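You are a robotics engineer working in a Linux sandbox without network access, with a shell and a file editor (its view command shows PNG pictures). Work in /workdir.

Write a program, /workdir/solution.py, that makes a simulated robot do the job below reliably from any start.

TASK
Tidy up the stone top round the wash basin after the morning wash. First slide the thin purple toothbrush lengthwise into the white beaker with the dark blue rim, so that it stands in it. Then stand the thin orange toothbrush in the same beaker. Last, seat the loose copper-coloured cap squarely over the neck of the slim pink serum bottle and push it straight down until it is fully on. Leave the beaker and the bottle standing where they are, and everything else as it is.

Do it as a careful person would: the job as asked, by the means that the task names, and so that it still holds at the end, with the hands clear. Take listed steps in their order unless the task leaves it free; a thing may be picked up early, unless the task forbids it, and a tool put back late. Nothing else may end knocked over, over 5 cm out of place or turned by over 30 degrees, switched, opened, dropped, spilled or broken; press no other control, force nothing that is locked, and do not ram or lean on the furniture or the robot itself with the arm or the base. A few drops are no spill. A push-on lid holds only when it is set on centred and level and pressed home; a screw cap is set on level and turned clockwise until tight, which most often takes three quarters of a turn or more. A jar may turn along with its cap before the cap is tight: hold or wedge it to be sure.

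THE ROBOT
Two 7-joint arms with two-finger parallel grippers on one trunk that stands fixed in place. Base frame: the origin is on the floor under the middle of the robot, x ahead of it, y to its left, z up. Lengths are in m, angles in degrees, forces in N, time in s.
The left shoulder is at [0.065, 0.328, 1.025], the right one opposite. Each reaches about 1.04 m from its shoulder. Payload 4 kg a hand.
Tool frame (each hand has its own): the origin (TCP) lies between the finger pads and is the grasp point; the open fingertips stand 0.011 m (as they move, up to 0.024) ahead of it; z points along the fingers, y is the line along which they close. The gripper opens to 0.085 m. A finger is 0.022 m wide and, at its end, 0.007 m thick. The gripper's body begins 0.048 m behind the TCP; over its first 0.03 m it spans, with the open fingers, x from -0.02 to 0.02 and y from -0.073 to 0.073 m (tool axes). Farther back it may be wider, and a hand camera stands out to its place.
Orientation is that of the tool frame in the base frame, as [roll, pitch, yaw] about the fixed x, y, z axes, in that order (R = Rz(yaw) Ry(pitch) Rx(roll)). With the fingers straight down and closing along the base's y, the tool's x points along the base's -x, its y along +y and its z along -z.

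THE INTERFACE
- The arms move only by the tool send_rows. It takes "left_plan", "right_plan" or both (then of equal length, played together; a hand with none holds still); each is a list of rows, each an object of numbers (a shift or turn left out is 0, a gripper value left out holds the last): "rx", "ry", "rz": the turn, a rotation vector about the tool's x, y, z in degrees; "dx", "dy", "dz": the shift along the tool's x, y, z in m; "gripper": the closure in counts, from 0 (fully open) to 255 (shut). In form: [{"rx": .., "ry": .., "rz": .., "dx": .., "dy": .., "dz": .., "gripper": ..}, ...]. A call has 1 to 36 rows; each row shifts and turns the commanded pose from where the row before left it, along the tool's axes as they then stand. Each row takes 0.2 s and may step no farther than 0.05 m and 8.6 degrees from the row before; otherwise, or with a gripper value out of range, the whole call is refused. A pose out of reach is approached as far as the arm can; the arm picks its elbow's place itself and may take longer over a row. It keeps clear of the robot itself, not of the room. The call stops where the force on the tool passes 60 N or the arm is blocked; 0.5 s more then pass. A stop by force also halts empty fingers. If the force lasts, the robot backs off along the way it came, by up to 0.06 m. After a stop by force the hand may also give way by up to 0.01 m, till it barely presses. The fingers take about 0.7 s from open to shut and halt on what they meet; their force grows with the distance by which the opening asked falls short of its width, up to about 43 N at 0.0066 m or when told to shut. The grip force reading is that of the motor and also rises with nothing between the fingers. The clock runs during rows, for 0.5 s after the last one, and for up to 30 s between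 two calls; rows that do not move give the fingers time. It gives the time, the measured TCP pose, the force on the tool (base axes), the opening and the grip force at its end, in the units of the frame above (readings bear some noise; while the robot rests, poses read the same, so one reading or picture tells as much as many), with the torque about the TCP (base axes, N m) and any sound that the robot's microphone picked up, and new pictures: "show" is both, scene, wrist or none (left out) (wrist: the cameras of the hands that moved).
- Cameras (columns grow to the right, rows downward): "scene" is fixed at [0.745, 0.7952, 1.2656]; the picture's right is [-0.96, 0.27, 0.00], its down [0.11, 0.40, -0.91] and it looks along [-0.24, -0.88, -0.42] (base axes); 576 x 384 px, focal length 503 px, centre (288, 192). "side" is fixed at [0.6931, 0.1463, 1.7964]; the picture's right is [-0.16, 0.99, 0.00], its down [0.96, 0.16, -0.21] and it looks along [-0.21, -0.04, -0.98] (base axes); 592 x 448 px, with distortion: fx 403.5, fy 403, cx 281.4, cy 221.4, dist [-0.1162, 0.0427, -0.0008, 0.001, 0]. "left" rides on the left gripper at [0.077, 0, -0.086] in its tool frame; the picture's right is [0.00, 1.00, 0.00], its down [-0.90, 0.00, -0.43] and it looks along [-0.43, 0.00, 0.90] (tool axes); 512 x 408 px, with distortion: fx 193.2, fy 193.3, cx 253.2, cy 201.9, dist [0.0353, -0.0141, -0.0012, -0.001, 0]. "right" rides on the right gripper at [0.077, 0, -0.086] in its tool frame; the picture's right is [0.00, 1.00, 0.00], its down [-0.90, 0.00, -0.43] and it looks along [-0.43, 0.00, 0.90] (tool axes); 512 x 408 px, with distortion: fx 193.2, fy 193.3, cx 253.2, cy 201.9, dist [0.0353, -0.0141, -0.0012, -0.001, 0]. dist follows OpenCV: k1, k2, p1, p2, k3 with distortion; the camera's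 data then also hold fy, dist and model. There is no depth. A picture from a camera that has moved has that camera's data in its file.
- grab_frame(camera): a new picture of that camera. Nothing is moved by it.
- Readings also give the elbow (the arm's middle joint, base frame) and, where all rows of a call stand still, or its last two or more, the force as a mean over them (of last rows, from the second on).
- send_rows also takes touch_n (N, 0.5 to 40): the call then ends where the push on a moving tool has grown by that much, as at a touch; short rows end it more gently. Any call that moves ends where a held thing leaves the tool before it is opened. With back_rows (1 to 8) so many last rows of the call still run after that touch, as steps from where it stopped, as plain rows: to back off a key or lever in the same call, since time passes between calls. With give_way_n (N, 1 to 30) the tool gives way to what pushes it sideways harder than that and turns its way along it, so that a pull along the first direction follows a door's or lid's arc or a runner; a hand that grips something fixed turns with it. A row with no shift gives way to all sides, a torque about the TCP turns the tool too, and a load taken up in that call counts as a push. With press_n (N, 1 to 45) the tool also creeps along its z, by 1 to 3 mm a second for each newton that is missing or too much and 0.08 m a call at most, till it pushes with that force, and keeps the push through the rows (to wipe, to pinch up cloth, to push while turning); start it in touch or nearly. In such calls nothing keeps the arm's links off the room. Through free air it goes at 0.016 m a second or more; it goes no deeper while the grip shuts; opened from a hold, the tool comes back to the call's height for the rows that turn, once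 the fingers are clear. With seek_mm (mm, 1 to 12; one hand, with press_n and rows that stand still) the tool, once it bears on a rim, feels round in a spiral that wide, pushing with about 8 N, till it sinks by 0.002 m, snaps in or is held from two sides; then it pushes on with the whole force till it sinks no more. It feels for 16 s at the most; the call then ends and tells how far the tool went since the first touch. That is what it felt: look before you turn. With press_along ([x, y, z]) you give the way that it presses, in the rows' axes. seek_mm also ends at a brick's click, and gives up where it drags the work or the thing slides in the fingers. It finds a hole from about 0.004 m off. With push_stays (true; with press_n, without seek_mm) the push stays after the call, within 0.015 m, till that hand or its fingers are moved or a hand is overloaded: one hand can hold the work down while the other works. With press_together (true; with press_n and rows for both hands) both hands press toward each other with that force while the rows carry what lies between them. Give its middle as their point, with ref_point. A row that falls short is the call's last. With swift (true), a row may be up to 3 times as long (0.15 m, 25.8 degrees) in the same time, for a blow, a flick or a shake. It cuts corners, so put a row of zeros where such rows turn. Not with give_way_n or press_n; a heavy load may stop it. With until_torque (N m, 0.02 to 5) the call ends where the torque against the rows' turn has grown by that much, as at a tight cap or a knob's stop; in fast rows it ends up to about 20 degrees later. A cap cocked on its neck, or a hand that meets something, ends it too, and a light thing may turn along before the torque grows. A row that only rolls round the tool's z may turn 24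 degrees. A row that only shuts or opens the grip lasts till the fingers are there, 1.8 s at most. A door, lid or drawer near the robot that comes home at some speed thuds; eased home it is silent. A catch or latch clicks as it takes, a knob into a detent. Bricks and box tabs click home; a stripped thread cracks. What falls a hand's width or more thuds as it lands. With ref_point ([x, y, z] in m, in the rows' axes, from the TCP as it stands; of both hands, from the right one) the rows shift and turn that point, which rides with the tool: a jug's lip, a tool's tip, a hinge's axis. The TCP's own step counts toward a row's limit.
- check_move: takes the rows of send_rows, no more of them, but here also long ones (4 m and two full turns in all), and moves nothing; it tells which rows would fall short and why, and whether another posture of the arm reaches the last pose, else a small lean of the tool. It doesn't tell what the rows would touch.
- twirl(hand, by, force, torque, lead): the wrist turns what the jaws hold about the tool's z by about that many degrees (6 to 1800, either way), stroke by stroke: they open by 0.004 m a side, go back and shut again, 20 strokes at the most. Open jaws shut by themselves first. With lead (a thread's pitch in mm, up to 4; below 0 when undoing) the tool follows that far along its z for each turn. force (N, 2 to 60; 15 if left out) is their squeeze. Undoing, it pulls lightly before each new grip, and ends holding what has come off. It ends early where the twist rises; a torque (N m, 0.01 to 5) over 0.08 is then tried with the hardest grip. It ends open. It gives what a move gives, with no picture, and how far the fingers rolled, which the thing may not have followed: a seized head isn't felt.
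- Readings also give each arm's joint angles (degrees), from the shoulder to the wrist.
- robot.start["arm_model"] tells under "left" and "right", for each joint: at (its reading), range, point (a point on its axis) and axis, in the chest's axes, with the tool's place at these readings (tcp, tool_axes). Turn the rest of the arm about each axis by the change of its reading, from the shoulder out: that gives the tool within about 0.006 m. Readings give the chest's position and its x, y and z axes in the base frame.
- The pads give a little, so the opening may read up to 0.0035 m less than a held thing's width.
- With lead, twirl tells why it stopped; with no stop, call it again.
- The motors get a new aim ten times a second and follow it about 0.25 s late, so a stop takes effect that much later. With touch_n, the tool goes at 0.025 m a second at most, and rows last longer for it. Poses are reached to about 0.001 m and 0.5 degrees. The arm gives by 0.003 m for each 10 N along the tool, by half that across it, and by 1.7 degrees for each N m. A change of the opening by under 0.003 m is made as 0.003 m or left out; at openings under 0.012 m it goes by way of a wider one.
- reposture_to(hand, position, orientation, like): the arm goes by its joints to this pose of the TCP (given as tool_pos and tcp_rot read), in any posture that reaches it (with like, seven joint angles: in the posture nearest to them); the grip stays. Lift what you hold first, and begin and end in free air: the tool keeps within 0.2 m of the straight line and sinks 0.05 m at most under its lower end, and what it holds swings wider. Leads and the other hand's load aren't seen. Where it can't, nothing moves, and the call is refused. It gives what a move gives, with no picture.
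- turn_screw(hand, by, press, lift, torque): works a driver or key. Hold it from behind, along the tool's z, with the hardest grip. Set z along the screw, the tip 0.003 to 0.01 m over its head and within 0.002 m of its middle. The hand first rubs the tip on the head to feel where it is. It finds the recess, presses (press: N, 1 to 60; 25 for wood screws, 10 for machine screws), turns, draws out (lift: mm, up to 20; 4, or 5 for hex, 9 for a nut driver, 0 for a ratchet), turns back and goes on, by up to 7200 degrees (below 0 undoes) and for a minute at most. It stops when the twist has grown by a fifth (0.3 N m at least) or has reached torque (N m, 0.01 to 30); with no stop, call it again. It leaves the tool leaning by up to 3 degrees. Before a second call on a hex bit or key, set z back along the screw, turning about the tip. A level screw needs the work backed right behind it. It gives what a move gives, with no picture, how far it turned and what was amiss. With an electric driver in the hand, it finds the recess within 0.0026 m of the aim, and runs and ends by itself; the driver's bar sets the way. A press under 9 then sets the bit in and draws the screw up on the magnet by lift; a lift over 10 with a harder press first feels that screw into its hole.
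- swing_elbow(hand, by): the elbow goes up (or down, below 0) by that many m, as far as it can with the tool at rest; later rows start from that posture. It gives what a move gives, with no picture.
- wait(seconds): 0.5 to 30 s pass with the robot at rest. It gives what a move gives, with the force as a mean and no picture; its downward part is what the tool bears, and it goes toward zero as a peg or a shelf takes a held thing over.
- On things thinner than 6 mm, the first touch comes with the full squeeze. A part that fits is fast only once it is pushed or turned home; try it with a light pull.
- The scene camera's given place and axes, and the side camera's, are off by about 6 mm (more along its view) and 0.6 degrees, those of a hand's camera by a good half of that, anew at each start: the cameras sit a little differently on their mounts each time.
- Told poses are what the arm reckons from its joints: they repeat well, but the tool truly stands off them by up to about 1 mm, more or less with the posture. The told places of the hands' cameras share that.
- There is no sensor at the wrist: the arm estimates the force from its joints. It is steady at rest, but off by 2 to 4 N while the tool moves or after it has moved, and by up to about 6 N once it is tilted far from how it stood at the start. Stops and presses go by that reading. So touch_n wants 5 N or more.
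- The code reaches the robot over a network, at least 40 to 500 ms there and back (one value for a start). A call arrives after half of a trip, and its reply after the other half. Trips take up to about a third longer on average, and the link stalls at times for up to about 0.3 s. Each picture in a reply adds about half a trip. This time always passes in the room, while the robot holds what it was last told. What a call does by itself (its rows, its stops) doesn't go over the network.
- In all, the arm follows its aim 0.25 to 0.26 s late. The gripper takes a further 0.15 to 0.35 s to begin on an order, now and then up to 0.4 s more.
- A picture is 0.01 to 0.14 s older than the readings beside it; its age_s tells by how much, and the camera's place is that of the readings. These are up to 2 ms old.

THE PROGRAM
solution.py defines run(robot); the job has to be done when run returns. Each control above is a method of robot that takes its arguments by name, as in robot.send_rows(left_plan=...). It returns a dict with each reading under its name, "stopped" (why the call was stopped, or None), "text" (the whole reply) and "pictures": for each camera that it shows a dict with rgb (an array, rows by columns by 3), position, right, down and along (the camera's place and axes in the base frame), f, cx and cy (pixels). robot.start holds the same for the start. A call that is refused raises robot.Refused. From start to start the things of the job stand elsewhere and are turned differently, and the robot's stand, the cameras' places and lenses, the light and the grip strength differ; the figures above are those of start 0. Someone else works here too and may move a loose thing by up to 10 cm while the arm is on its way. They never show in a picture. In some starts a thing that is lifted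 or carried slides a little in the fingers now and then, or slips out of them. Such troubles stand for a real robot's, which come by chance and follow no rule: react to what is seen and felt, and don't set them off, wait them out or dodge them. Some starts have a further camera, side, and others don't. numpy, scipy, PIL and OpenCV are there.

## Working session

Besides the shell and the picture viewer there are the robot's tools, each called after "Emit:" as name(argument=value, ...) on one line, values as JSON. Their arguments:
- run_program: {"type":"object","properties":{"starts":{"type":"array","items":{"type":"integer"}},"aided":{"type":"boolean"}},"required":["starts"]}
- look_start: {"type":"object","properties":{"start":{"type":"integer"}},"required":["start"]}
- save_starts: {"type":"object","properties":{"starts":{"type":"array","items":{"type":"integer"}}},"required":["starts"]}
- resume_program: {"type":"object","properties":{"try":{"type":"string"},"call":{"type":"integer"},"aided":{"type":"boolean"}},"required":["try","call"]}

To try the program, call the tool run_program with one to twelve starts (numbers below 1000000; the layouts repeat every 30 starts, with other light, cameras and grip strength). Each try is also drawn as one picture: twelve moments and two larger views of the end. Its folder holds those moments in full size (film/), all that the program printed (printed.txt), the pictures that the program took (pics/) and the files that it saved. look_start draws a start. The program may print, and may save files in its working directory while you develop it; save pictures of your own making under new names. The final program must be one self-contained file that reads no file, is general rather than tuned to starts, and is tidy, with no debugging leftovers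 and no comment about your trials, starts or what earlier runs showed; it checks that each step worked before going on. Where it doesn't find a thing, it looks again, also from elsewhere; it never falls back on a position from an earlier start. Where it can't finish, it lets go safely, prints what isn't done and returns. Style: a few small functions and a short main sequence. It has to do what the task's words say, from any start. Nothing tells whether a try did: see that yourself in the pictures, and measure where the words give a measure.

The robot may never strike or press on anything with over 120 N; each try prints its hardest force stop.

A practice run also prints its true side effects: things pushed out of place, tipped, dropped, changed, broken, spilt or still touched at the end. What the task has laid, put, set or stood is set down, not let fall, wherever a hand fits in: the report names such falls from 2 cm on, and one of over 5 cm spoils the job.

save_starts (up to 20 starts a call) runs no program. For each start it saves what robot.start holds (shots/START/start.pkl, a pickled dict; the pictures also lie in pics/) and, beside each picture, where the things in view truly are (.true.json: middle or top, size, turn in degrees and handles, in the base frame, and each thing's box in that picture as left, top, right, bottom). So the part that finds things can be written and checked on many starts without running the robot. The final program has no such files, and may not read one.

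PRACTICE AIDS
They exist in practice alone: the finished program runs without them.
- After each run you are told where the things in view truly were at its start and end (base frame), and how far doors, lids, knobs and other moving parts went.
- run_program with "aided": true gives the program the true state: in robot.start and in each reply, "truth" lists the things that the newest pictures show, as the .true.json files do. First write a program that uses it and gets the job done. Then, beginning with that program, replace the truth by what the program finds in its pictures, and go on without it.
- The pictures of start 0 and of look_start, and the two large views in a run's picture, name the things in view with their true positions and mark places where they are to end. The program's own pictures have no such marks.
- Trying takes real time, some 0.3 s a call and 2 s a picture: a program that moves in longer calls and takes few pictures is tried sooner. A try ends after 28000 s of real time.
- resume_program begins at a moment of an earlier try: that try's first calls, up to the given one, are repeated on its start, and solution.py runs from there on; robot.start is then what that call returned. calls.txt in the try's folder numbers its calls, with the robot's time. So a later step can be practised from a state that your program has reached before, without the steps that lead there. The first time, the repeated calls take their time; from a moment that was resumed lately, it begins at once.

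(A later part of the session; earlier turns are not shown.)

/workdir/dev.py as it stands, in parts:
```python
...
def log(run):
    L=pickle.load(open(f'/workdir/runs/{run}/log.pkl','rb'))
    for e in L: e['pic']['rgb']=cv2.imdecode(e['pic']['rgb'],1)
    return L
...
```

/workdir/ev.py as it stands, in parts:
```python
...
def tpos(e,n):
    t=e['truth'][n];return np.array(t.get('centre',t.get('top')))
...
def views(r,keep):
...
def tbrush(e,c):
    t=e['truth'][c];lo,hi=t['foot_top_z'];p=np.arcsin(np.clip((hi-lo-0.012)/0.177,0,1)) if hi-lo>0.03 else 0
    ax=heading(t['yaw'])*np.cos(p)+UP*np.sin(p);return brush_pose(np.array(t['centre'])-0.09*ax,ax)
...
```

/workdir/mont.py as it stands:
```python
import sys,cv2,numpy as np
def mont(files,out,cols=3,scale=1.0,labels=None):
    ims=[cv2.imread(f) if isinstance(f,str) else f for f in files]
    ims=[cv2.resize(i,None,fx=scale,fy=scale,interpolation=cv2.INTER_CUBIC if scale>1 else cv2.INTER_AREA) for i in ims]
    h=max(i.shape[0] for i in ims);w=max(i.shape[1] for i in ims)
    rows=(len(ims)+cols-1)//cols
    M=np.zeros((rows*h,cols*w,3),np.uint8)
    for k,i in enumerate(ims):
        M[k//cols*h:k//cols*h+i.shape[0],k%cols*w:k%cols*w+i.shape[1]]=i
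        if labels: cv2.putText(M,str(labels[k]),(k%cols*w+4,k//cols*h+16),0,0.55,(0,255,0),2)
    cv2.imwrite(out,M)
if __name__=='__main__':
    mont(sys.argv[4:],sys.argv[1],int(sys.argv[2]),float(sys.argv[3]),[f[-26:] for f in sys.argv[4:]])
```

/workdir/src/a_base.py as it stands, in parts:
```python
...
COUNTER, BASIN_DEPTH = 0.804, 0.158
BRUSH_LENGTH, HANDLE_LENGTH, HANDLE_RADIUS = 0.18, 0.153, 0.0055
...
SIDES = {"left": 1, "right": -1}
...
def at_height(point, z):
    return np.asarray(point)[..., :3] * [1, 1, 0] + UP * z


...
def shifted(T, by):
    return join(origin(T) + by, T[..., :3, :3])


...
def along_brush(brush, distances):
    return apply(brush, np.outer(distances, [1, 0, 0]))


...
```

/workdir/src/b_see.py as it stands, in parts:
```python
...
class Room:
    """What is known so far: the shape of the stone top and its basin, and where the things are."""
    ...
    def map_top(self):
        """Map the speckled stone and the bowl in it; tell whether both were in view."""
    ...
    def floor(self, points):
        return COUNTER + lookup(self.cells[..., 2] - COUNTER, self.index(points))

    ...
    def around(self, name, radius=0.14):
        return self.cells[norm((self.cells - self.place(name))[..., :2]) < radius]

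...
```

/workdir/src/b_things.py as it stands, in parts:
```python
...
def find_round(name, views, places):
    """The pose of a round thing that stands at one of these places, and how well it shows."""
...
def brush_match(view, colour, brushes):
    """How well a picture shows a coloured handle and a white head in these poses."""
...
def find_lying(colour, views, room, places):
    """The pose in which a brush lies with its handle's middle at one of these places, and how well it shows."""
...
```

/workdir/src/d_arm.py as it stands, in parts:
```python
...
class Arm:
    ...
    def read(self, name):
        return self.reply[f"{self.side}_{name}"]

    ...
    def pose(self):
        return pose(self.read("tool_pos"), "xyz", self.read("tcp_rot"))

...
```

Emit:
run_program(starts=[101,100,119,97,107,95,110,105,114,94,106,103], aided=true)

```text
start 101: the program crashed; ended at 251 s after 105 calls; force stops 0; side effects: pink serum/cap is still touched; picture: runs/028_start101/film.png
truly, at the start (base frame, m): toothbrush middle [0.517, -0.134, 0.812], turned 93.0 degrees; white beaker top [0.704, 0.259, 0.808], turned 3.0 degrees; toothbrush middle [0.591, -0.277, 0.812], turned -100.0 degrees; serum bottle middle [0.768, 0.1, 0.871], turned 66.0 degrees
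truly, at the end (base frame, m): toothbrush middle [0.707, 0.278, 0.887], turned 63.0 degrees; white beaker top [0.704, 0.259, 0.808], turned 4.0 degrees; toothbrush middle [0.717, 0.271, 0.887], turned 61.0 degrees; serum bottle middle [0.768, 0.1, 0.871], turned 66.0 degrees; serum cap middle [0.708, 0.123, 0.987], turned -159.0 degrees; toothbrush beaker middle [0.704, 0.259, 0.857], turned 4.0 degrees; soap bar middle [1.033, 0.147, 0.824], turned -90.0 degrees; soap dish middle [1.033, 0.147, 0.825], turned -90.0 degrees; silicone soap mat middle [1.045, 0.143, 0.806], turned -86.0 degrees; basin tap lever middle [0.989, -0.133, 0.9], turned to -0.0 degrees (shut 0.0, open 25.0)
truly, parts that move: vanity left door turns from 0 (shut) to 100 (open) degrees: 0 at the start, 0 to 0 on the way, 0 at the end; basin tap lever turns from 0 (shut) to 25 (open) degrees: -0 at the start, -0 to -0 on the way, -0 at the end; vanity right door turns from 0 (shut) to 84 (open) degrees: 0 at the start, 0 to 0 on the way, 0 at the end
Setback: the arm fell short
Traceback (most recent call last):
  File "solution.py", line 1259, in run
    try: _run(Spy(robot))
         ~~~~^^^^^^^^^^^^
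  File "solution.py", line 1185, in run
    done = any(succeeds(robot, tidy_up, arms, room, attempt) for attempt in range(10))
  File "solution.py", line 1185, in <genexpr>
    done = any(succeeds(robot, tidy_up, arms, room, attempt) for attempt in range(10))
               ~~~~~~~~^^^^^^^^^^^^^^^^^^^^^^^^^^^^^^^^^^^^^
  File "solution.py", line 1175, in succeeds
    step(*arguments)
    ~~~~^^^^^^^^^^^^
  File "solution.py", line 1160, in tidy_up
    seat_cap(arms, room)
    ~~~~~~~~^^^^^^^^^^^^
  File "solution.py", line 1230, in g
    try: r=f(*a,**k)
           ~^^^^^^^^
  File "solution.py", line 1110, in seat_cap
    seat = sight_neck(arm, room, tilt=np.degrees(np.arcsin(grip[2, 0])))
  File "solution.py", line 1235, in g
    if show: show(r,*a)
             ~~~~^^^^^^
TypeError: <lambda>() missing 1 required positional argument: 'tilt'

start 100: the program crashed; ended at 173 s after 74 calls; force stops 0; side effects: pink serum/cap is still touched; picture: runs/028_start100/film.png
truly, at the start (base frame, m): toothbrush middle [0.529, 0.13, 0.812], turned 69.0 degrees; white beaker top [0.891, 0.134, 0.808], turned -83.0 degrees; toothbrush middle [0.558, -0.222, 0.812], turned 81.0 degrees; serum bottle middle [0.715, 0.188, 0.871], turned 101.0 degrees; serum cap middle [0.69, 0.29, 0.831], turned -90.0 degrees
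truly, at the end (base frame, m): toothbrush middle [0.904, 0.12, 0.887], turned -42.0 degrees; white beaker top [0.892, 0.134, 0.808], turned -84.0 degrees; toothbrush middle [0.878, 0.15, 0.885], turned 147.0 degrees; serum bottle middle [0.715, 0.188, 0.871], turned 101.0 degrees; serum cap middle [0.658, 0.199, 0.987], turned -110.0 degrees; toothbrush beaker middle [0.892, 0.134, 0.857], turned -84.0 degrees; soap bar middle [1.033, 0.269, 0.824], turned -90.0 degrees; soap dish middle [1.033, 0.269, 0.825], turned -90.0 degrees; silicone soap mat middle [1.045, 0.265, 0.806], turned -86.0 degrees
truly, parts that move: basin tap lever turns from 0 (shut) to 25 (open) degrees: -0 at the start, -0 to -0 on the way, -0 at the end
Traceback (most recent call last):
  File "solution.py", line 1259, in run
    try: _run(Spy(robot))
         ~~~~^^^^^^^^^^^^
  File "solution.py", line 1185, in run
    done = any(succeeds(robot, tidy_up, arms, room, attempt) for attempt in range(10))
  File "solution.py", line 1185, in <genexpr>
    done = any(succeeds(robot, tidy_up, arms, room, attempt) for attempt in range(10))
               ~~~~~~~~^^^^^^^^^^^^^^^^^^^^^^^^^^^^^^^^^^^^^
  File "solution.py", line 1175, in succeeds
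    step(*arguments)
    ~~~~^^^^^^^^^^^^
  File "solution.py", line 1160, in tidy_up
    seat_cap(arms, room)
    ~~~~~~~~^^^^^^^^^^^^
  File "solution.py", line 1230, in g
    try: r=f(*a,**k)
           ~^^^^^^^^
  File "solution.py", line 1110, in seat_cap
    seat = sight_neck(arm, room, tilt=np.degrees(np.arcsin(grip[2, 0])))
  File "solution.py", line 1235, in g
    if show: show(r,*a)
             ~~~~^^^^^^
TypeError: <lambda>() missing 1 required positional argument: 'tilt'

start 119: the program crashed; ended at 240 s after 96 calls; force stops 0; side effects: pink serum/cap is still touched; picture: runs/028_start119/film.png
truly, at the start (base frame, m): toothbrush middle [0.53, -0.057, 0.812], turned -97.0 degrees; white beaker top [0.897, 0.238, 0.808], turned -176.0 degrees; toothbrush middle [0.501, -0.331, 0.812], turned -90.0 degrees; serum bottle middle [0.71, 0.101, 0.871], turned 78.0 degrees; serum cap middle [0.69, 0.213, 0.831], turned -90.0 degrees
truly, at the end (base frame, m): toothbrush middle [0.909, 0.223, 0.887], turned -41.0 degrees; white beaker top [0.899, 0.239, 0.808], turned -177.0 degrees; toothbrush middle [0.871, 0.238, 0.887], turned -141.0 degrees; serum bottle middle [0.71, 0.101, 0.871], turned 78.0 degrees; serum cap middle [0.651, 0.121, 0.986], turned -100.0 degrees; toothbrush beaker middle [0.899, 0.239, 0.857], turned -177.0 degrees; soap bar middle [1.033, 0.192, 0.824], turned -90.0 degrees; soap dish middle [1.033, 0.192, 0.825], turned -90.0 degrees; basin tap lever middle [0.989, -0.133, 0.9], turned to -0.0 degrees (shut 0.0, open 25.0); silicone soap mat middle [1.045, 0.188, 0.806], turned -86.0 degrees
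truly, parts that move: vanity left door turns from 0 (shut) to 100 (open) degrees: 0 at the start, 0 to 0 on the way, 0 at the end; basin tap lever turns from 0 (shut) to 25 (open) degrees: -0 at the start, -0 to -0 on the way, -0 at the end
Setback: the orange brush does not stand in the beaker
Traceback (most recent call last):
  File "solution.py", line 1259, in run
    try: _run(Spy(robot))
         ~~~~^^^^^^^^^^^^
  File "solution.py", line 1185, in run
    done = any(succeeds(robot, tidy_up, arms, room, attempt) for attempt in range(10))
  File "solution.py", line 1185, in <genexpr>
    done = any(succeeds(robot, tidy_up, arms, room, attempt) for attempt in range(10))
               ~~~~~~~~^^^^^^^^^^^^^^^^^^^^^^^^^^^^^^^^^^^^^
  File "solution.py", line 1175, in succeeds
    step(*arguments)
    ~~~~^^^^^^^^^^^^
  File "solution.py", line 1160, in tidy_up
    seat_cap(arms, room)
    ~~~~~~~~^^^^^^^^^^^^
  File "solution.py", line 1230, in g
    try: r=f(*a,**k)
           ~^^^^^^^^
  File "solution.py", line 1110, in seat_cap
    seat = sight_neck(arm, room, tilt=np.degrees(np.arcsin(grip[2, 0])))
  File "solution.py", line 1235, in g
    if show: show(r,*a)
             ~~~~^^^^^^
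TypeError: <lambda>() missing 1 required positional argument: 'tilt'

start 97: the program crashed; ended at 212 s after 76 calls; force stops 0; side effects: pink serum/cap is still touched; picture: runs/028_start97/film.png
truly, at the start (base frame, m): toothbrush middle [0.571, -0.052, 0.812], turned -104.0 degrees; white beaker top [0.858, 0.201, 0.808], turned -167.0 degrees; toothbrush middle [0.518, -0.348, 0.812], turned -79.0 degrees; serum bottle middle [0.863, 0.044, 0.871], turned 161.0 degrees; serum cap middle [0.666, 0.2, 0.831], turned -90.0 degrees
truly, at the end (base frame, m): toothbrush middle [0.874, 0.195, 0.887], turned -28.0 degrees; white beaker top [0.857, 0.201, 0.808], turned -165.0 degrees; toothbrush middle [0.867, 0.179, 0.89], turned -24.0 degrees; serum bottle middle [0.863, 0.044, 0.871], turned 161.0 degrees; serum cap middle [0.801, 0.063, 0.987], turned -179.0 degrees; toothbrush beaker middle [0.857, 0.201, 0.857], turned -165.0 degrees; soap bar middle [1.009, 0.179, 0.824], turned -90.0 degrees; soap dish middle [1.009, 0.179, 0.825], turned -90.0 degrees; silicone soap mat middle [1.021, 0.175, 0.806], turned -86.0 degrees; basin tap lever middle [0.989, -0.183, 0.9], turned to -0.0 degrees (shut 0.0, open 25.0)
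truly, parts that move: switch box cover turns from 0 (shut) to 120 (open) degrees: -0 at the start, -0 to -0 on the way, -0 at the end; basin tap lever turns from 0 (shut) to 25 (open) degrees: -0 at the start, -0 to -0 on the way, -0 at the end; vanity left door turns from 0 (shut) to 100 (open) degrees: 0 at the start, 0 to 0 on the way, 0 at the end
Traceback (most recent call last):
  File "solution.py", line 1259, in run
    try: _run(Spy(robot))
         ~~~~^^^^^^^^^^^^
  File "solution.py", line 1185, in run
    done = any(succeeds(robot, tidy_up, arms, room, attempt) for attempt in range(10))
  File "solution.py", line 1185, in <genexpr>
    done = any(succeeds(robot, tidy_up, arms, room, attempt) for attempt in range(10))
               ~~~~~~~~^^^^^^^^^^^^^^^^^^^^^^^^^^^^^^^^^^^^^
  File "solution.py", line 1175, in succeeds
    step(*arguments)
    ~~~~^^^^^^^^^^^^
  File "solution.py", line 1160, in tidy_up
    seat_cap(arms, room)
    ~~~~~~~~^^^^^^^^^^^^
  File "solution.py", line 1230, in g
    try: r=f(*a,**k)
           ~^^^^^^^^
  File "solution.py", line 1110, in seat_cap
    seat = sight_neck(arm, room, tilt=np.degrees(np.arcsin(grip[2, 0])))
  File "solution.py", line 1235, in g
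    if show: show(r,*a)
             ~~~~^^^^^^
TypeError: <lambda>() missing 1 required positional argument: 'tilt'

start 107: the program crashed; ended at 186 s after 72 calls; force stops 0; side effects: pink serum/cap is still touched; picture: runs/028_start107/film.png
truly, at the start (base frame, m): toothbrush middle [0.548, 0.296, 0.812], turned -61.0 degrees; white beaker top [0.447, 0.75, 0.808], turned 43.0 degrees; toothbrush middle [0.757, 0.173, 0.812], turned 25.0 degrees; serum bottle middle [0.526, 0.596, 0.871], turned 14.0 degrees; serum cap middle [0.36, 0.644, 0.831], turned -45.0 degrees; toothbrush beaker middle [0.447, 0.75, 0.857], turned 43.0 degrees
truly, at the end (base frame, m): toothbrush middle [0.449, 0.768, 0.887], turned 69.0 degrees; white beaker top [0.447, 0.75, 0.808], turned 44.0 degrees; toothbrush middle [0.461, 0.764, 0.888], turned 68.0 degrees; serum bottle middle [0.526, 0.596, 0.871], turned 14.0 degrees; serum cap middle [0.471, 0.564, 0.988], turned -65.0 degrees; toothbrush beaker middle [0.447, 0.75, 0.857], turned 44.0 degrees; soap bar middle [0.617, 0.871, 0.824], turned -45.0 degrees; soap dish middle [0.617, 0.871, 0.825], turned -45.0 degrees; silicone soap mat middle [0.629, 0.877, 0.806], turned -41.0 degrees; basin tap lever middle [0.864, 0.605, 0.9], turned to -0.0 degrees (shut 0.0, open 25.0)
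truly, parts that move: switch box cover turns from 0 (shut) to 120 (open) degrees: -0 at the start, -0 to -0 on the way, -0 at the end; vanity left door turns from 0 (shut) to 100 (open) degrees: 0 at the start, 0 to 0 on the way, 0 at the end; basin tap lever turns from 0 (shut) to 25 (open) degrees: -0 at the start, -0 to -0 on the way, -0 at the end
Traceback (most recent call last):
  File "solution.py", line 1259, in run
    try: _run(Spy(robot))
         ~~~~^^^^^^^^^^^^
  File "solution.py", line 1185, in run
    done = any(succeeds(robot, tidy_up, arms, room, attempt) for attempt in range(10))
  File "solution.py", line 1185, in <genexpr>
    done = any(succeeds(robot, tidy_up, arms, room, attempt) for attempt in range(10))
               ~~~~~~~~^^^^^^^^^^^^^^^^^^^^^^^^^^^^^^^^^^^^^
  File "solution.py", line 1175, in succeeds
    step(*arguments)
    ~~~~^^^^^^^^^^^^
  File "solution.py", line 1160, in tidy_up
    seat_cap(arms, room)
    ~~~~~~~~^^^^^^^^^^^^
  File "solution.py", line 1230, in g
    try: r=f(*a,**k)
           ~^^^^^^^^
  File "solution.py", line 1110, in seat_cap
    seat = sight_neck(arm, room, tilt=np.degrees(np.arcsin(grip[2, 0])))
  File "solution.py", line 1235, in g
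    if show: show(r,*a)
             ~~~~^^^^^^
TypeError: <lambda>() missing 1 required positional argument: 'tilt'

start 95: the program crashed; ended at 186 s after 73 calls; force stops 0; side effects: pink serum/cap is still touched; picture: runs/028_start95/film.png
truly, at the start (base frame, m): toothbrush middle [0.363, 0.437, 0.812], turned 124.0 degrees; white beaker top [0.47, 0.732, 0.808], turned -48.0 degrees; toothbrush middle [0.711, 0.076, 0.812], turned -49.0 degrees; serum bottle middle [0.505, 0.564, 0.871], turned -103.0 degrees; serum cap middle [0.424, 0.623, 0.831], turned -45.0 degrees; toothbrush beaker middle [0.47, 0.732, 0.857], turned -48.0 degrees
truly, at the end (base frame, m): toothbrush middle [0.487, 0.74, 0.887], turned 20.0 degrees; white beaker top [0.471, 0.732, 0.808], turned -49.0 degrees; toothbrush middle [0.49, 0.73, 0.888], turned 20.0 degrees; serum bottle middle [0.505, 0.564, 0.871], turned -103.0 degrees; serum cap middle [0.451, 0.535, 0.986], turned -44.0 degrees; toothbrush beaker middle [0.471, 0.732, 0.857], turned -49.0 degrees; soap bar middle [0.681, 0.851, 0.824], turned -45.0 degrees; soap dish middle [0.681, 0.851, 0.825], turned -45.0 degrees; basin tap lever middle [0.864, 0.605, 0.9], turned to -0.0 degrees (shut 0.0, open 25.0); silicone soap mat middle [0.692, 0.856, 0.806], turned -41.0 degrees
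truly, parts that move: switch box cover turns from 0 (shut) to 120 (open) degrees: -0 at the start, -0 to -0 on the way, -0 at the end; vanity left door turns from 0 (shut) to 100 (open) degrees: 0 at the start, 0 to 0 on the way, 0 at the end; basin tap lever turns from 0 (shut) to 25 (open) degrees: -0 at the start, -0 to -0 on the way, -0 at the end
Traceback (most recent call last):
  File "solution.py", line 1259, in run
    try: _run(Spy(robot))
         ~~~~^^^^^^^^^^^^
  File "solution.py", line 1185, in run
    done = any(succeeds(robot, tidy_up, arms, room, attempt) for attempt in range(10))
  File "solution.py", line 1185, in <genexpr>
    done = any(succeeds(robot, tidy_up, arms, room, attempt) for attempt in range(10))
               ~~~~~~~~^^^^^^^^^^^^^^^^^^^^^^^^^^^^^^^^^^^^^
  File "solution.py", line 1175, in succeeds
    step(*arguments)
    ~~~~^^^^^^^^^^^^
  File "solution.py", line 1160, in tidy_up
    seat_cap(arms, room)
    ~~~~~~~~^^^^^^^^^^^^
  File "solution.py", line 1230, in g
    try: r=f(*a,**k)
           ~^^^^^^^^
  File "solution.py", line 1110, in seat_cap
    seat = sight_neck(arm, room, tilt=np.degrees(np.arcsin(grip[2, 0])))
  File "solution.py", line 1235, in g
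    if show: show(r,*a)
             ~~~~^^^^^^
TypeError: <lambda>() missing 1 required positional argument: 'tilt'

start 110: the program crashed; ended at 192 s after 76 calls; force stops 0; side effects: pink serum/cap is still touched; picture: runs/028_start110/film.png
truly, at the start (base frame, m): toothbrush middle [0.572, -0.045, 0.812], turned 99.0 degrees; white beaker top [0.822, 0.179, 0.808], turned 48.0 degrees; toothbrush middle [0.566, -0.279, 0.812], turned 108.0 degrees; serum bottle middle [0.849, 0.049, 0.871], turned -17.0 degrees; serum cap middle [0.69, 0.161, 0.831], turned -90.0 degrees; face mask sachet middle [0.572, -0.677, 0.878], turned -180.0 degrees; face mask sachet middle [0.575, -0.687, 0.879], turned -180.0 degrees; small perfume cap middle [0.752, -0.592, 0.858], turned -70.0 degrees; hair oil cap middle [0.732, -0.673, 0.954], turned -80.0 degrees; eye drop box middle [0.71, -0.627, 0.835], turned -65.0 degrees; small perfume bottle middle [0.752, -0.592, 0.834], turned -70.0 degrees
truly, at the end (base frame, m): toothbrush middle [0.836, 0.174, 0.887], turned -7.0 degrees; white beaker top [0.819, 0.181, 0.808], turned 47.0 degrees; toothbrush middle [0.838, 0.189, 0.888], turned -4.0 degrees; serum bottle middle [0.849, 0.049, 0.871], turned -17.0 degrees; serum cap middle [0.788, 0.072, 0.988], turned -170.0 degrees; toothbrush beaker middle [0.819, 0.181, 0.857], turned 47.0 degrees; soap bar middle [1.033, 0.14, 0.824], turned -90.0 degrees; soap dish middle [1.033, 0.14, 0.825], turned -90.0 degrees; silicone soap mat middle [1.045, 0.136, 0.806], turned -86.0 degrees; basin tap lever middle [0.989, -0.183, 0.9], turned to -0.0 degrees (shut 0.0, open 25.0)
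truly, parts that move: vanity left door turns from 0 (shut) to 100 (open) degrees: 0 at the start, 0 to 0 on the way, 0 at the end; shampoo pump slides from 0 (shut) to 14 (open) mm: -0 at the start, -0 to -0 on the way, -0 at the end; cream cleaner bottle lid turns from 0 (shut) to 150 (open) degrees: -0 at the start, -0 to -0 on the way, -0 at the end; basin tap lever turns from 0 (shut) to 25 (open) degrees: -0 at the start, -0 to -0 on the way, -0 at the end
Traceback (most recent call last):
  File "solution.py", line 1259, in run
    try: _run(Spy(robot))
         ~~~~^^^^^^^^^^^^
  File "solution.py", line 1185, in run
    done = any(succeeds(robot, tidy_up, arms, room, attempt) for attempt in range(10))
  File "solution.py", line 1185, in <genexpr>
    done = any(succeeds(robot, tidy_up, arms, room, attempt) for attempt in range(10))
               ~~~~~~~~^^^^^^^^^^^^^^^^^^^^^^^^^^^^^^^^^^^^^
  File "solution.py", line 1175, in succeeds
    step(*arguments)
    ~~~~^^^^^^^^^^^^
  File "solution.py", line 1160, in tidy_up
    seat_cap(arms, room)
    ~~~~~~~~^^^^^^^^^^^^
  File "solution.py", line 1230, in g
    try: r=f(*a,**k)
           ~^^^^^^^^
  File "solution.py", line 1110, in seat_cap
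    seat = sight_neck(arm, room, tilt=np.degrees(np.arcsin(grip[2, 0])))
  File "solution.py", line 1235, in g
    if show: show(r,*a)
             ~~~~^^^^^^
TypeError: <lambda>() missing 1 required positional argument: 'tilt'

start 105: the program crashed; ended at 257 s after 109 calls; force stops 0; side effects: pink serum/cap is still touched; picture: runs/028_start105/film.png
truly, at the start (base frame, m): toothbrush middle [0.609, 0.087, 0.812], turned -41.0 degrees; white beaker top [0.91, 0.205, 0.808], turned -154.0 degrees; toothbrush middle [0.641, -0.296, 0.812], turned -59.0 degrees; serum bottle middle [0.72, 0.114, 0.871], turned -90.0 degrees
truly, at the end (base frame, m): toothbrush middle [0.921, 0.188, 0.887], turned -45.0 degrees; white beaker top [0.91, 0.205, 0.808], turned -154.0 degrees; toothbrush middle [0.931, 0.2, 0.889], turned -44.0 degrees; serum bottle middle [0.72, 0.114, 0.871], turned -90.0 degrees; serum cap middle [0.662, 0.135, 0.986], turned -80.0 degrees; toothbrush beaker middle [0.91, 0.205, 0.857], turned -154.0 degrees; basin tap lever middle [1.039, -0.083, 0.9], turned to -0.0 degrees (shut 0.0, open 25.0)
truly, parts that move: switch box cover turns from 0 (shut) to 120 (open) degrees: -0 at the start, -0 to -0 on the way, -0 at the end; basin tap lever turns from 0 (shut) to 25 (open) degrees: -0 at the start, -0 to -0 on the way, -0 at the end; shampoo pump slides from 0 (shut) to 14 (open) mm: -0 at the start, -0 to -0 on the way, -0 at the end
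Traceback (most recent call last):
  File "solution.py", line 1259, in run
    try: _run(Spy(robot))
         ~~~~^^^^^^^^^^^^
  File "solution.py", line 1185, in run
    done = any(succeeds(robot, tidy_up, arms, room, attempt) for attempt in range(10))
  File "solution.py", line 1185, in <genexpr>
    done = any(succeeds(robot, tidy_up, arms, room, attempt) for attempt in range(10))
               ~~~~~~~~^^^^^^^^^^^^^^^^^^^^^^^^^^^^^^^^^^^^^
  File "solution.py", line 1175, in succeeds
    step(*arguments)
    ~~~~^^^^^^^^^^^^
  File "solution.py", line 1160, in tidy_up
    seat_cap(arms, room)
    ~~~~~~~~^^^^^^^^^^^^
  File "solution.py", line 1230, in g
    try: r=f(*a,**k)
           ~^^^^^^^^
  File "solution.py", line 1110, in seat_cap
    seat = sight_neck(arm, room, tilt=np.degrees(np.arcsin(grip[2, 0])))
  File "solution.py", line 1235, in g
    if show: show(r,*a)
             ~~~~^^^^^^
TypeError: <lambda>() missing 1 required positional argument: 'tilt'

start 114: the program crashed; ended at 184 s after 75 calls; force stops 0; side effects: pink serum/cap is still touched; picture: runs/028_start114/film.png
truly, at the start (base frame, m): toothbrush middle [0.273, -0.518, 0.812], turned 54.0 degrees; white beaker top [0.766, -0.418, 0.808], turned -161.0 degrees; toothbrush middle [0.18, -0.725, 0.812], turned -128.0 degrees; serum bottle middle [0.569, -0.439, 0.871], turned -23.0 degrees; serum cap middle [0.643, -0.404, 0.831], turned -135.0 degrees; basin tap lever middle [0.641, -0.828, 0.9], turned to -0.0 degrees (shut 0.0, open 25.0); toothbrush beaker middle [0.766, -0.418, 0.857], turned -161.0 degrees
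truly, at the end (base frame, m): toothbrush middle [0.785, -0.422, 0.887], turned -27.0 degrees; white beaker top [0.767, -0.418, 0.808], turned -160.0 degrees; toothbrush middle [0.78, -0.432, 0.887], turned -28.0 degrees; serum bottle middle [0.569, -0.439, 0.871], turned -23.0 degrees; serum cap middle [0.51, -0.428, 0.987], turned -55.0 degrees; toothbrush beaker middle [0.767, -0.418, 0.857], turned -160.0 degrees; basin tap lever middle [0.641, -0.828, 0.9], turned to -0.0 degrees (shut 0.0, open 25.0)
truly, parts that move: basin tap lever turns from 0 (shut) to 25 (open) degrees: -0 at the start, -0 to -0 on the way, -0 at the end; switch box cover turns from 0 (shut) to 120 (open) degrees: -0 at the start, -0 to -0 on the way, -0 at the end; vanity left door turns from 0 (shut) to 100 (open) degrees: 0 at the start, 0 to 0 on the way, 0 at the end
Traceback (most recent call last):
  File "solution.py", line 1259, in run
    try: _run(Spy(robot))
         ~~~~^^^^^^^^^^^^
  File "solution.py", line 1185, in run
    done = any(succeeds(robot, tidy_up, arms, room, attempt) for attempt in range(10))
  File "solution.py", line 1185, in <genexpr>
    done = any(succeeds(robot, tidy_up, arms, room, attempt) for attempt in range(10))
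               ~~~~~~~~^^^^^^^^^^^^^^^^^^^^^^^^^^^^^^^^^^^^^
  File "solution.py", line 1175, in succeeds
    step(*arguments)
    ~~~~^^^^^^^^^^^^
  File "solution.py", line 1160, in tidy_up
    seat_cap(arms, room)
    ~~~~~~~~^^^^^^^^^^^^
  File "solution.py", line 1230, in g
    try: r=f(*a,**k)
           ~^^^^^^^^
  File "solution.py", line 1110, in seat_cap
    seat = sight_neck(arm, room, tilt=np.degrees(np.arcsin(grip[2, 0])))
  File "solution.py", line 1235, in g
    if show: show(r,*a)
             ~~~~^^^^^^
TypeError: <lambda>() missing 1 required positional argument: 'tilt'

start 94: the program crashed; ended at 221 s after 99 calls; force stops 0; side effects: pink serum/cap is still touched; picture: runs/028_start94/film.png
truly, at the start (base frame, m): toothbrush middle [0.535, 0.054, 0.812], turned 83.0 degrees; white beaker top [0.848, 0.203, 0.808], turned 121.0 degrees; toothbrush middle [0.621, -0.503, 0.812], turned -98.0 degrees; serum bottle middle [0.708, 0.234, 0.871], turned 72.0 degrees; serum cap middle [0.69, 0.17, 0.831], turned -90.0 degrees
truly, at the end (base frame, m): toothbrush middle [0.866, 0.207, 0.887], turned 29.0 degrees; white beaker top [0.848, 0.204, 0.808], turned 121.0 degrees; toothbrush middle [0.858, 0.223, 0.888], turned 37.0 degrees; serum bottle middle [0.708, 0.234, 0.871], turned 72.0 degrees; serum cap middle [0.644, 0.244, 0.987], turned -169.0 degrees; toothbrush beaker middle [0.848, 0.204, 0.857], turned 121.0 degrees; soap bar middle [1.033, 0.149, 0.824], turned -90.0 degrees; soap dish middle [1.033, 0.149, 0.825], turned -90.0 degrees
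truly, parts that move: switch box cover turns from 0 (shut) to 120 (open) degrees: -0 at the start, -0 to -0 on the way, -0 at the end; basin tap lever turns from 0 (shut) to 25 (open) degrees: -0 at the start, -0 to -0 on the way, -0 at the end
Traceback (most recent call last):
  File "solution.py", line 1259, in run
    try: _run(Spy(robot))
         ~~~~^^^^^^^^^^^^
  File "solution.py", line 1185, in run
    done = any(succeeds(robot, tidy_up, arms, room, attempt) for attempt in range(10))
  File "solution.py", line 1185, in <genexpr>
    done = any(succeeds(robot, tidy_up, arms, room, attempt) for attempt in range(10))
               ~~~~~~~~^^^^^^^^^^^^^^^^^^^^^^^^^^^^^^^^^^^^^
  File "solution.py", line 1175, in succeeds
    step(*arguments)
    ~~~~^^^^^^^^^^^^
  File "solution.py", line 1160, in tidy_up
    seat_cap(arms, room)
    ~~~~~~~~^^^^^^^^^^^^
  File "solution.py", line 1230, in g
    try: r=f(*a,**k)
           ~^^^^^^^^
  File "solution.py", line 1110, in seat_cap
    seat = sight_neck(arm, room, tilt=np.degrees(np.arcsin(grip[2, 0])))
  File "solution.py", line 1235, in g
    if show: show(r,*a)
             ~~~~^^^^^^
TypeError: <lambda>() missing 1 required positional argument: 'tilt'

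start 106: the program ran to its end; ended at 1287 s after 670 calls; force stops 0; side effects: none; picture: runs/028_start106/film.png
truly, at the start (base frame, m): toothbrush middle [0.536, 0.222, 0.812], turned 71.0 degrees; white beaker top [0.803, 0.365, 0.808], turned -157.0 degrees; toothbrush middle [0.557, -0.358, 0.812], turned -140.0 degrees; serum bottle middle [0.709, 0.211, 0.871], turned 103.0 degrees; serum cap middle [0.69, 0.278, 0.831], turned -90.0 degrees; toothbrush beaker middle [0.803, 0.365, 0.857], turned -157.0 degrees
truly, at the end (base frame, m): toothbrush middle [0.82, 0.363, 0.887], turned -7.0 degrees; white beaker top [0.803, 0.365, 0.808], turned -157.0 degrees; toothbrush middle [0.564, -0.455, 0.812], turned -141.0 degrees; serum bottle middle [0.709, 0.211, 0.871], turned 103.0 degrees; face mask sachet middle [0.572, -0.528, 0.878], turned 180.0 degrees
truly, parts that move: switch box cover turns from 0 (shut) to 120 (open) degrees: -0 at the start, -0 to -0 on the way, -0 at the end; vanity left door turns from 0 (shut) to 100 (open) degrees: 0 at the start, 0 to 0 on the way, 0 at the end; basin tap lever turns from 0 (shut) to 25 (open) degrees: -0 at the start, -0 to -0 on the way, -0 at the end
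Setback: orange: the hand does not get down to it
Setback: orange: the hand does not get down to it
Setback: orange: the hand does not get down to it
Setback: orange: the hand does not get down to it
Setback: orange: the hand does not get down to it
Setback: orange: the hand does not get down to it
Setback: orange: the hand does not get down to it
Setback: orange: the hand does not get down to it
Setback: orange: the hand does not get down to it
Setback: orange: the hand does not get down to it
Not done: orange brush into the beaker, cap onto the bottle, last check

start 103: the program ran to its end; ended at 453 s after 177 calls; force stops 0; side effects: none; picture: runs/028_start103/film.png
truly, at the start (base frame, m): toothbrush middle [0.572, 0.091, 0.812], turned -165.0 degrees; white beaker top [0.82, 0.108, 0.808], turned -90.0 degrees; toothbrush middle [0.573, -0.526, 0.812], turned 49.0 degrees; serum bottle middle [0.821, 0.198, 0.871], turned 61.0 degrees; serum cap middle [0.69, 0.158, 0.831], turned -90.0 degrees
truly, at the end (base frame, m): toothbrush middle [0.575, 0.052, 0.809], turned -162.0 degrees; white beaker top [0.82, 0.108, 0.808], turned -90.0 degrees; toothbrush middle [0.573, -0.526, 0.812], turned 49.0 degrees; serum bottle middle [0.821, 0.198, 0.871], turned 61.0 degrees
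truly, parts that move: vanity left door turns from 0 (shut) to 100 (open) degrees: 0 at the start, 0 to 0 on the way, 0 at the end; basin tap lever turns from 0 (shut) to 25 (open) degrees: -0 at the start, -0 to -0 on the way, -0 at the end
Setback: it slipped out of the fingers
Setback: the beaker is not where it was
Setback: the beaker is not where it was
Setback: the beaker is not where it was
Setback: the beaker is not in view
Setback: the beaker is not where it was
Setback: the beaker is not in view
Setback: the beaker is not in view
Setback: the beaker is not where it was
Setback: the beaker is not in view
Not done: purple brush into the beaker, orange brush into the beaker, cap onto the bottle, last check
```

```bash
cd /workdir && sed -i 's/if show: show(r,\*a)/if show:\n            try: show(r,*a,*k.values())\n            except Exception as e: say("SPYERR",name,repr(e))/' spy_run.py && grep -n "show(r" -A1 spy_run.py
./rep.sh runs/028* | cut -c1-210 | awk '!s[$0]++' | head -60; echo; grep -n "CHANGE orange" runs/028_start106/trace.txt | head -3; awk '/CHANGE orange/{f=1} f' runs/028_start106/trace.txt | head -36 | cut -c1-150
```

```text
13:            try: show(r,*a,*k.values())
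14-            except Exception as e: say("SPYERR",name,repr(e))
028_start100 pl or cl | J3 65 | cost 3.2 | minq bea0.75 bot0.79 cap0.57 pur1.23 ora1.50 | turn -0.5 0.0 | mv 128 88
028_start101 pr or or cl | J3 60 | cost 2.9 | minq bea0.48 bot0.81 cap0.66 pur1.44 ora1.46 | turn -1.25 -0.5 | mv 1 1
     SETBACK line_up the arm fell short
028_start103 pl | J3 39 | cost 2.7 | minq bea0.07 bot0.64 cap0.67 pur1.23 ora1.42 | turn  | mv 
     SETBACK pick_up it slipped out of the fingers
     SETBACK inspect_beaker the beaker is not where it was
     SETBACK survey the beaker is not in view
028_start105 plR pl orR ol cl | J3 59 | cost 3.9 | minq bea0.80 bot0.88 cap0.63 pur0.49 ora1.49 | turn -1.5 -1.5 | mv 9 10
028_start106 pl | J3 82 | cost 4.6 | minq bea0.56 bot0.80 cap0.61 pur1.22 ora0.87 | turn -1.75 | mv 0
     SETBACK pick_up orange: the hand does not get down to it
028_start107 pl ol cl | J3 31 | cost 3.5 | minq bea0.44 bot0.82 cap0.65 pur1.49 ora1.29 | turn 0.0 0.75 | mv 1 6
028_start110 pl or cl | J3 50 | cost 3.1 | minq bea0.54 bot0.60 cap0.61 pur1.49 ora1.47 | turn -0.25 -4.0 -3.5 | mv 4 6
028_start114 pr or cr | J3 39 | cost 2.5 | minq bea0.77 bot0.95 cap0.74 pur1.18 ora1.48 | turn 0.25 0.0 | mv 4 2
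028_start119 pl or cl | J3 68 | cost 4.2 | minq bea0.62 bot0.85 cap0.60 pur1.33 ora1.39 | turn -0.25 0.25 | mv 0 2
     SETBACK inspect_beaker the orange brush does not stand in the beaker
028_start94 pl or cl | J3 60 | cost 3.4 | minq bea0.49 bot0.74 cap0.68 pur0.21 ora0.67 | turn 0.75 -0.25 | mv 2 3
028_start95 pl ol cl | J3 48 | cost 3.2 | minq bea0.64 bot0.95 cap0.70 pur1.38 ora1.11 | turn -3.75 -2.5 | mv 2 8
028_start97 pl or cl | J3 107 | cost 3.3 | minq bea0.78 bot0.61 cap0.60 pur1.50 ora1.42 | turn -0.5 -0.75 | mv 1 1

51:CHANGE orange [ 0.007 -0.097  0.   ] yaw -140.0 -141.0 tilt 0 t 112.9 115.2 pick_up:orange
CHANGE orange [ 0.007 -0.097  0.   ] yaw -140.0 -141.0 tilt 0 t 112.9 115.2 pick_up:orange
  #42 115.2 send_ r [0.55, -0.3627, 0.8638] F[0.5, 0.4, 1.1] op0.0385 q[8, 36, 20, 93, -15, 53, 57]  
  #43 117.8 send_ r [0.5504, -0.3631, 0.8284] F[-0.1, 0.0, 0.2] op0.0385 q[8, 39, 19, 95, -15, 47, 57]  
LOCATE orange 1 True q 0.87 [ 0.586 -0.437  0.81 ] [21.6 18.3 -2.5]
  #45 120.2 send_ r [0.5505, -0.3637, 0.8992] F[0.6, -0.5, 1.2] op0.0385 q[9, 33, 20, 90, -12, 58, 55]  
LOCATE orange 1 True q 0.91 [ 0.591 -0.434  0.81 ] [26.6 21.4 -2.5]
COST 2.1 right
  #47 122.4 send_ r [0.5505, -0.3637, 0.899] F[0.5, -0.5, 1.2] op0.0385 q[9, 33, 20, 90, -12, 58, 55]  
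  #48 124.5 send_ r [0.6286, -0.4031, 0.8998] F[-0.3, 0.3, 0.2] op0.0385 q[7, 52, 24, 55, -8, 85, 49]  
LOCATE orange 1 True q 1.28 [ 0.565 -0.451  0.81 ] [ 1.4  3.6 -2.5]
COST 3.8 right
  #50 127.2 send_ r [0.6285, -0.4031, 0.8999] F[-0.3, 0.3, 0.1] op0.0385 q[7, 52, 24, 55, -8, 85, 49]  
  #51 129.0 send_ r [0.5811, -0.4388, 0.901] F[0.0, 0.2, 1.0] op0.0385 q[6, 46, 25, 68, -6, 77, 53]  
  #52 130.4 swing r [0.5813, -0.4386, 0.9009] F[0.3, 0.5, 0.1] op0.0385 q[1, 45, 15, 68, 0, 77, 48]  
LOCATE orange 1 True q 1.37 [ 0.564 -0.453  0.81 ] [-0.5  1.5 -2.5]
  #54 132.7 send_ r [0.5786, -0.4417, 0.8654] F[1.5, -0.1, 1.0] op0.0385 q[1, 47, 15, 71, 0, 72, 49]  
  #55 135.4 send_ r [0.5791, -0.4411, 0.8306] F[-0.4, 0.8, 0.9] op0.0385 q[1, 49, 14, 73, 0, 68, 48]  
LOCATE orange 1 True q 1.15 [ 0.586 -0.437  0.81 ] [21.6 18.3 -2.5]
  #57 137.8 send_ r [0.5796, -0.4406, 0.9009] F[-0.1, 0.3, 0.6] op0.0385 q[1, 45, 14, 68, 0, 77, 49]  
LOCATE orange 1 True q 1.38 [ 0.564 -0.453  0.81 ] [-0.5  1.5 -2.5]
COST 3.8 right
  #59 140.2 send_ r [0.5795, -0.4405, 0.9007] F[-0.1, 0.1, 0.5] op0.0385 q[1, 45, 14, 68, 0, 77, 49]  
  #60 141.7 send_ r [0.5785, -0.441, 0.9004] F[0.0, 0.0, 0.3] op0.0385 q[1, 44, 14, 69, 1, 76, 48]  
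LOCATE orange 1 True q 1.37 [ 0.563 -0.454  0.81 ] [-0.6  0.6 -2.5]
  #62 143.9 send_ r [0.579, -0.4422, 0.8651] F[-0.9, 0.4, 1.2] op0.0385 q[1, 47, 14, 71, 0, 72, 47]  
  #63 146.5 send_ r [0.5796, -0.4423, 0.8309] F[0.0, 0.5, 0.1] op0.0385 q[0, 49, 14, 73, 0, 68, 47]  
LOCATE orange 1 True q 1.14 [ 0.586 -0.438  0.81 ] [21.6 17.4 -2.5]
  #65 149.0 send_ r [0.5793, -0.4424, 0.9011] F[-0.4, 0.1, 1.1] op0.0385 q[0, 45, 14, 68, 1, 77, 48]  
LOCATE orange 1 True q 1.36 [ 0.563 -0.454  0.81 ] [-0.6  0.6 -2.5]
COST 3.9 right
  #67 151.7 send_ r [0.5792, -0.4424, 0.9009] F[-0.4, 0.1, 1.1] op0.0385 q[0, 45, 14, 68, 1, 77, 48]  
  #68 153.1 send_ r [0.5792, -0.4417, 0.9007] F[0.7, -0.4, 0.7] op0.0385 q[1, 44, 14, 69, 1, 76, 48]  
LOCATE orange 1 True q 1.38 [ 0.563 -0.454  0.81 ] [-0.6  0.6 -2.5]
  #70 155.3 send_ r [0.5787, -0.442, 0.8651] F[-0.5, -0.7, 1.0] op0.0385 q[0, 47, 13, 71, 1, 72, 47]  
  #71 158.0 send_ r [0.5788, -0.4416, 0.8306] F[0.2, 0.6, -0.1] op0.0385 q[0, 49, 13, 73, 1, 68, 47]  
LOCATE orange 1 True q 1.16 [ 0.586 -0.438  0.81 ] [21.6 17.4 -2.5]
```

```bash
cd /workdir && cat > tmp/v1.py <<'E'
exec(open('ev.py').read())
ims=[];labs=[]
L=dev.log('028_start106')
for e in L:
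    if e['cam'] in SIDES and 130<e['t']<136: ims.append(e['pic']['rgb'][...,::-1].copy());labs.append(f"106 {e['t']}")
L=dev.log('028_start103');k=0
for e in L:
    if e['cam'] in SIDES and e['tag'].startswith('inspect_beaker') and k<3: k+=1;ims.append(e['pic']['rgb'][...,::-1].copy());labs.append(f"103 {e['t']}")
e=[e for e in L if e['tag'].startswith('survey')][2];ims.append(e['pic']['rgb'][...,::-1].copy());labs.append('103 survey')
mont(ims,'tmp/a.png',3,0.9,labs)
E
python3 tmp/v1.py; grep -E "LOCATE beaker|SETBACK" runs/028_start103/trace.txt | head -24 | cut -c1-120
```

```text
LOCATE beaker 3 True q 0.86 [0.823 0.111 0.804] [3.1 2.8]
SETBACK pick_up it slipped out of the fingers
LOCATE beaker 5 True q 0.86 [0.824 0.111 0.804] [3.7 3.1]
LOCATE beaker 1 False q 0.07  
LOCATE beaker 1 True q 0.52 [0.821 0.106 0.804] [ 0.6 -1.6]
LOCATE beaker 1 False q 0.08  
LOCATE beaker 1 False q 0.18  
LOCATE beaker 1 False q 0.11  
SETBACK inspect_beaker the beaker is not where it was
LOCATE beaker 5 True q 0.86 [0.823 0.111 0.804] [3.2 3.1]
LOCATE beaker 1 False q 0.11  
LOCATE beaker 1 False q 0.17  
LOCATE beaker 1 False q 0.12  
SETBACK inspect_beaker the beaker is not where it was
LOCATE beaker 5 True q 0.85 [0.824 0.111 0.804] [3.5 2.5]
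LOCATE beaker 1 False q 0.09  
LOCATE beaker 1 False q 0.17  
LOCATE beaker 1 False q 0.09  
SETBACK inspect_beaker the beaker is not where it was
LOCATE beaker 5 False q 0.24  
SETBACK survey the beaker is not in view
LOCATE beaker 5 True q 0.85 [0.824 0.111 0.804] [3.8 2.7]
LOCATE beaker 1 False q 0.08  
LOCATE beaker 1 False q 0.23  
```

View /workdir/tmp/a.png

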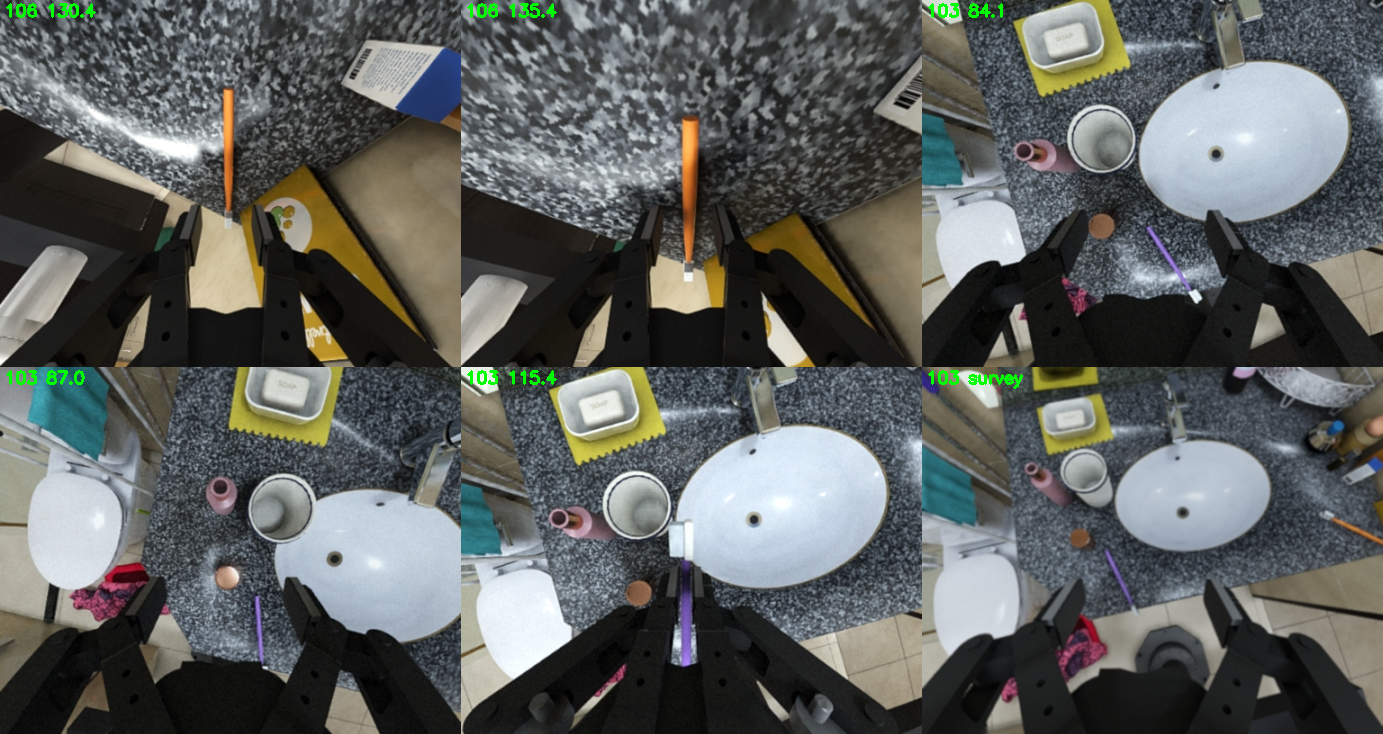

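```bash
cd /workdir && cat > tmp/v2.py <<'E'
exec(open('ev.py').read())
np.set_printoptions(precision=2)
r='028_start103';L=dev.log(r);V=views(r,lambda e:e['t']>0)
room=Room({e['cam']:e['pic'] for e in L[:4] if e['t']==0});S=[v for e,v in V if e['tag'].startswith('survey')]
P=tpos(V[0][0],'beaker');P[2]=COUNTER;room.things['beaker']=pose(P)
for n in (3,8,13):
    room.views=room.views[:4]+S[:n];room.map_top();print(n,'floor at beaker',room.floor(P),[round(float(room.floor(P+[0,k,0])),3) for k in (.01,.02,.03)])
for e,v in [(e,v) for e,v in V if e['tag'].startswith('inspect_beaker')][:5]:
    pl=room.around('beaker');print(e['t'],find_round('beaker',[v],pl[pl[:,2]>COUNTER-.001])[1],find_round('beaker',[v],at_height(pl,COUNTER))[1])
r='028_start106';L=dev.log(r);V=views(r,lambda e:e['t']>0)
room=Room({e['cam']:e['pic'] for e in L[:4] if e['t']==0});room.views+=[v for e,v in V if e['tag'].startswith('survey')][:3];room.map_top()
for e,v in [(e,v) for e,v in V if 116<e['t']<136 and e['cam']=='right']:
    b=tbrush(e,'orange');b[2,3]=COUNTER+HANDLE_RADIUS;room.things['orange']=b
    print(e['t'],np.array([max(brush_match(v,'orange',shifted(b,k*b[:3,0]+j*b[:3,1])[None])[0] for j in np.arange(-.004,.005,.001)) for k in np.arange(-.04,.021,.005)]))
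    oc=climb;st=[]
    def climb(sc,start,*a,**k): st.append(start);return oc(sc,start,*a,**k)
    find_lying('orange',[v],room,room.around('orange'));climb=oc
    print('   coarse along',(np.r_[st[0][:2],.81]-along_brush(b,[HANDLE_LENGTH/2])[0])@b[:3,0]*1000)
E
python3 tmp/v2.py
```

```text
3 floor at beaker 0.796779942754686 [0.804, 0.804, 0.804]
8 floor at beaker 0.7845219591714367 [0.804, 0.804, 0.804]
13 floor at beaker 0.7533256991344676 [0.794, 0.804, 0.804]
84.1 0.07259924 0.8308522
87.0 0.23422201 0.52309394
115.4 0.083277665 0.64198214
119.9 0.17960592 0.17960592
123.8 0.10876328 0.57472146
117.8 [0.5  0.48 0.48 0.5  0.5  0.48 0.49 0.51 0.52 0.44 0.34 0.33 0.29]
   coarse along 113.02968864502583
120.2 [0.14 0.22 0.38 0.59 0.71 0.82 0.87 0.89 0.89 0.82 0.75 0.67 0.61]
   coarse along -19.625872069113687
124.5 [-0.07 -0.07  0.09  0.3   0.54  0.79  1.05  1.26  1.21  1.05  0.9   0.76  0.69]
   coarse along -19.625872069113687
130.4 [0.11 0.11 0.1  0.12 0.3  0.54 0.88 1.18 1.37 1.19 1.02 0.84 0.71]
   coarse along -13.408704377457912
135.4 [0.12 0.09 0.1  0.15 0.28 0.49 0.64 0.84 0.97 0.95 0.9  0.81 0.72]
   coarse along -14.591308940714981
```

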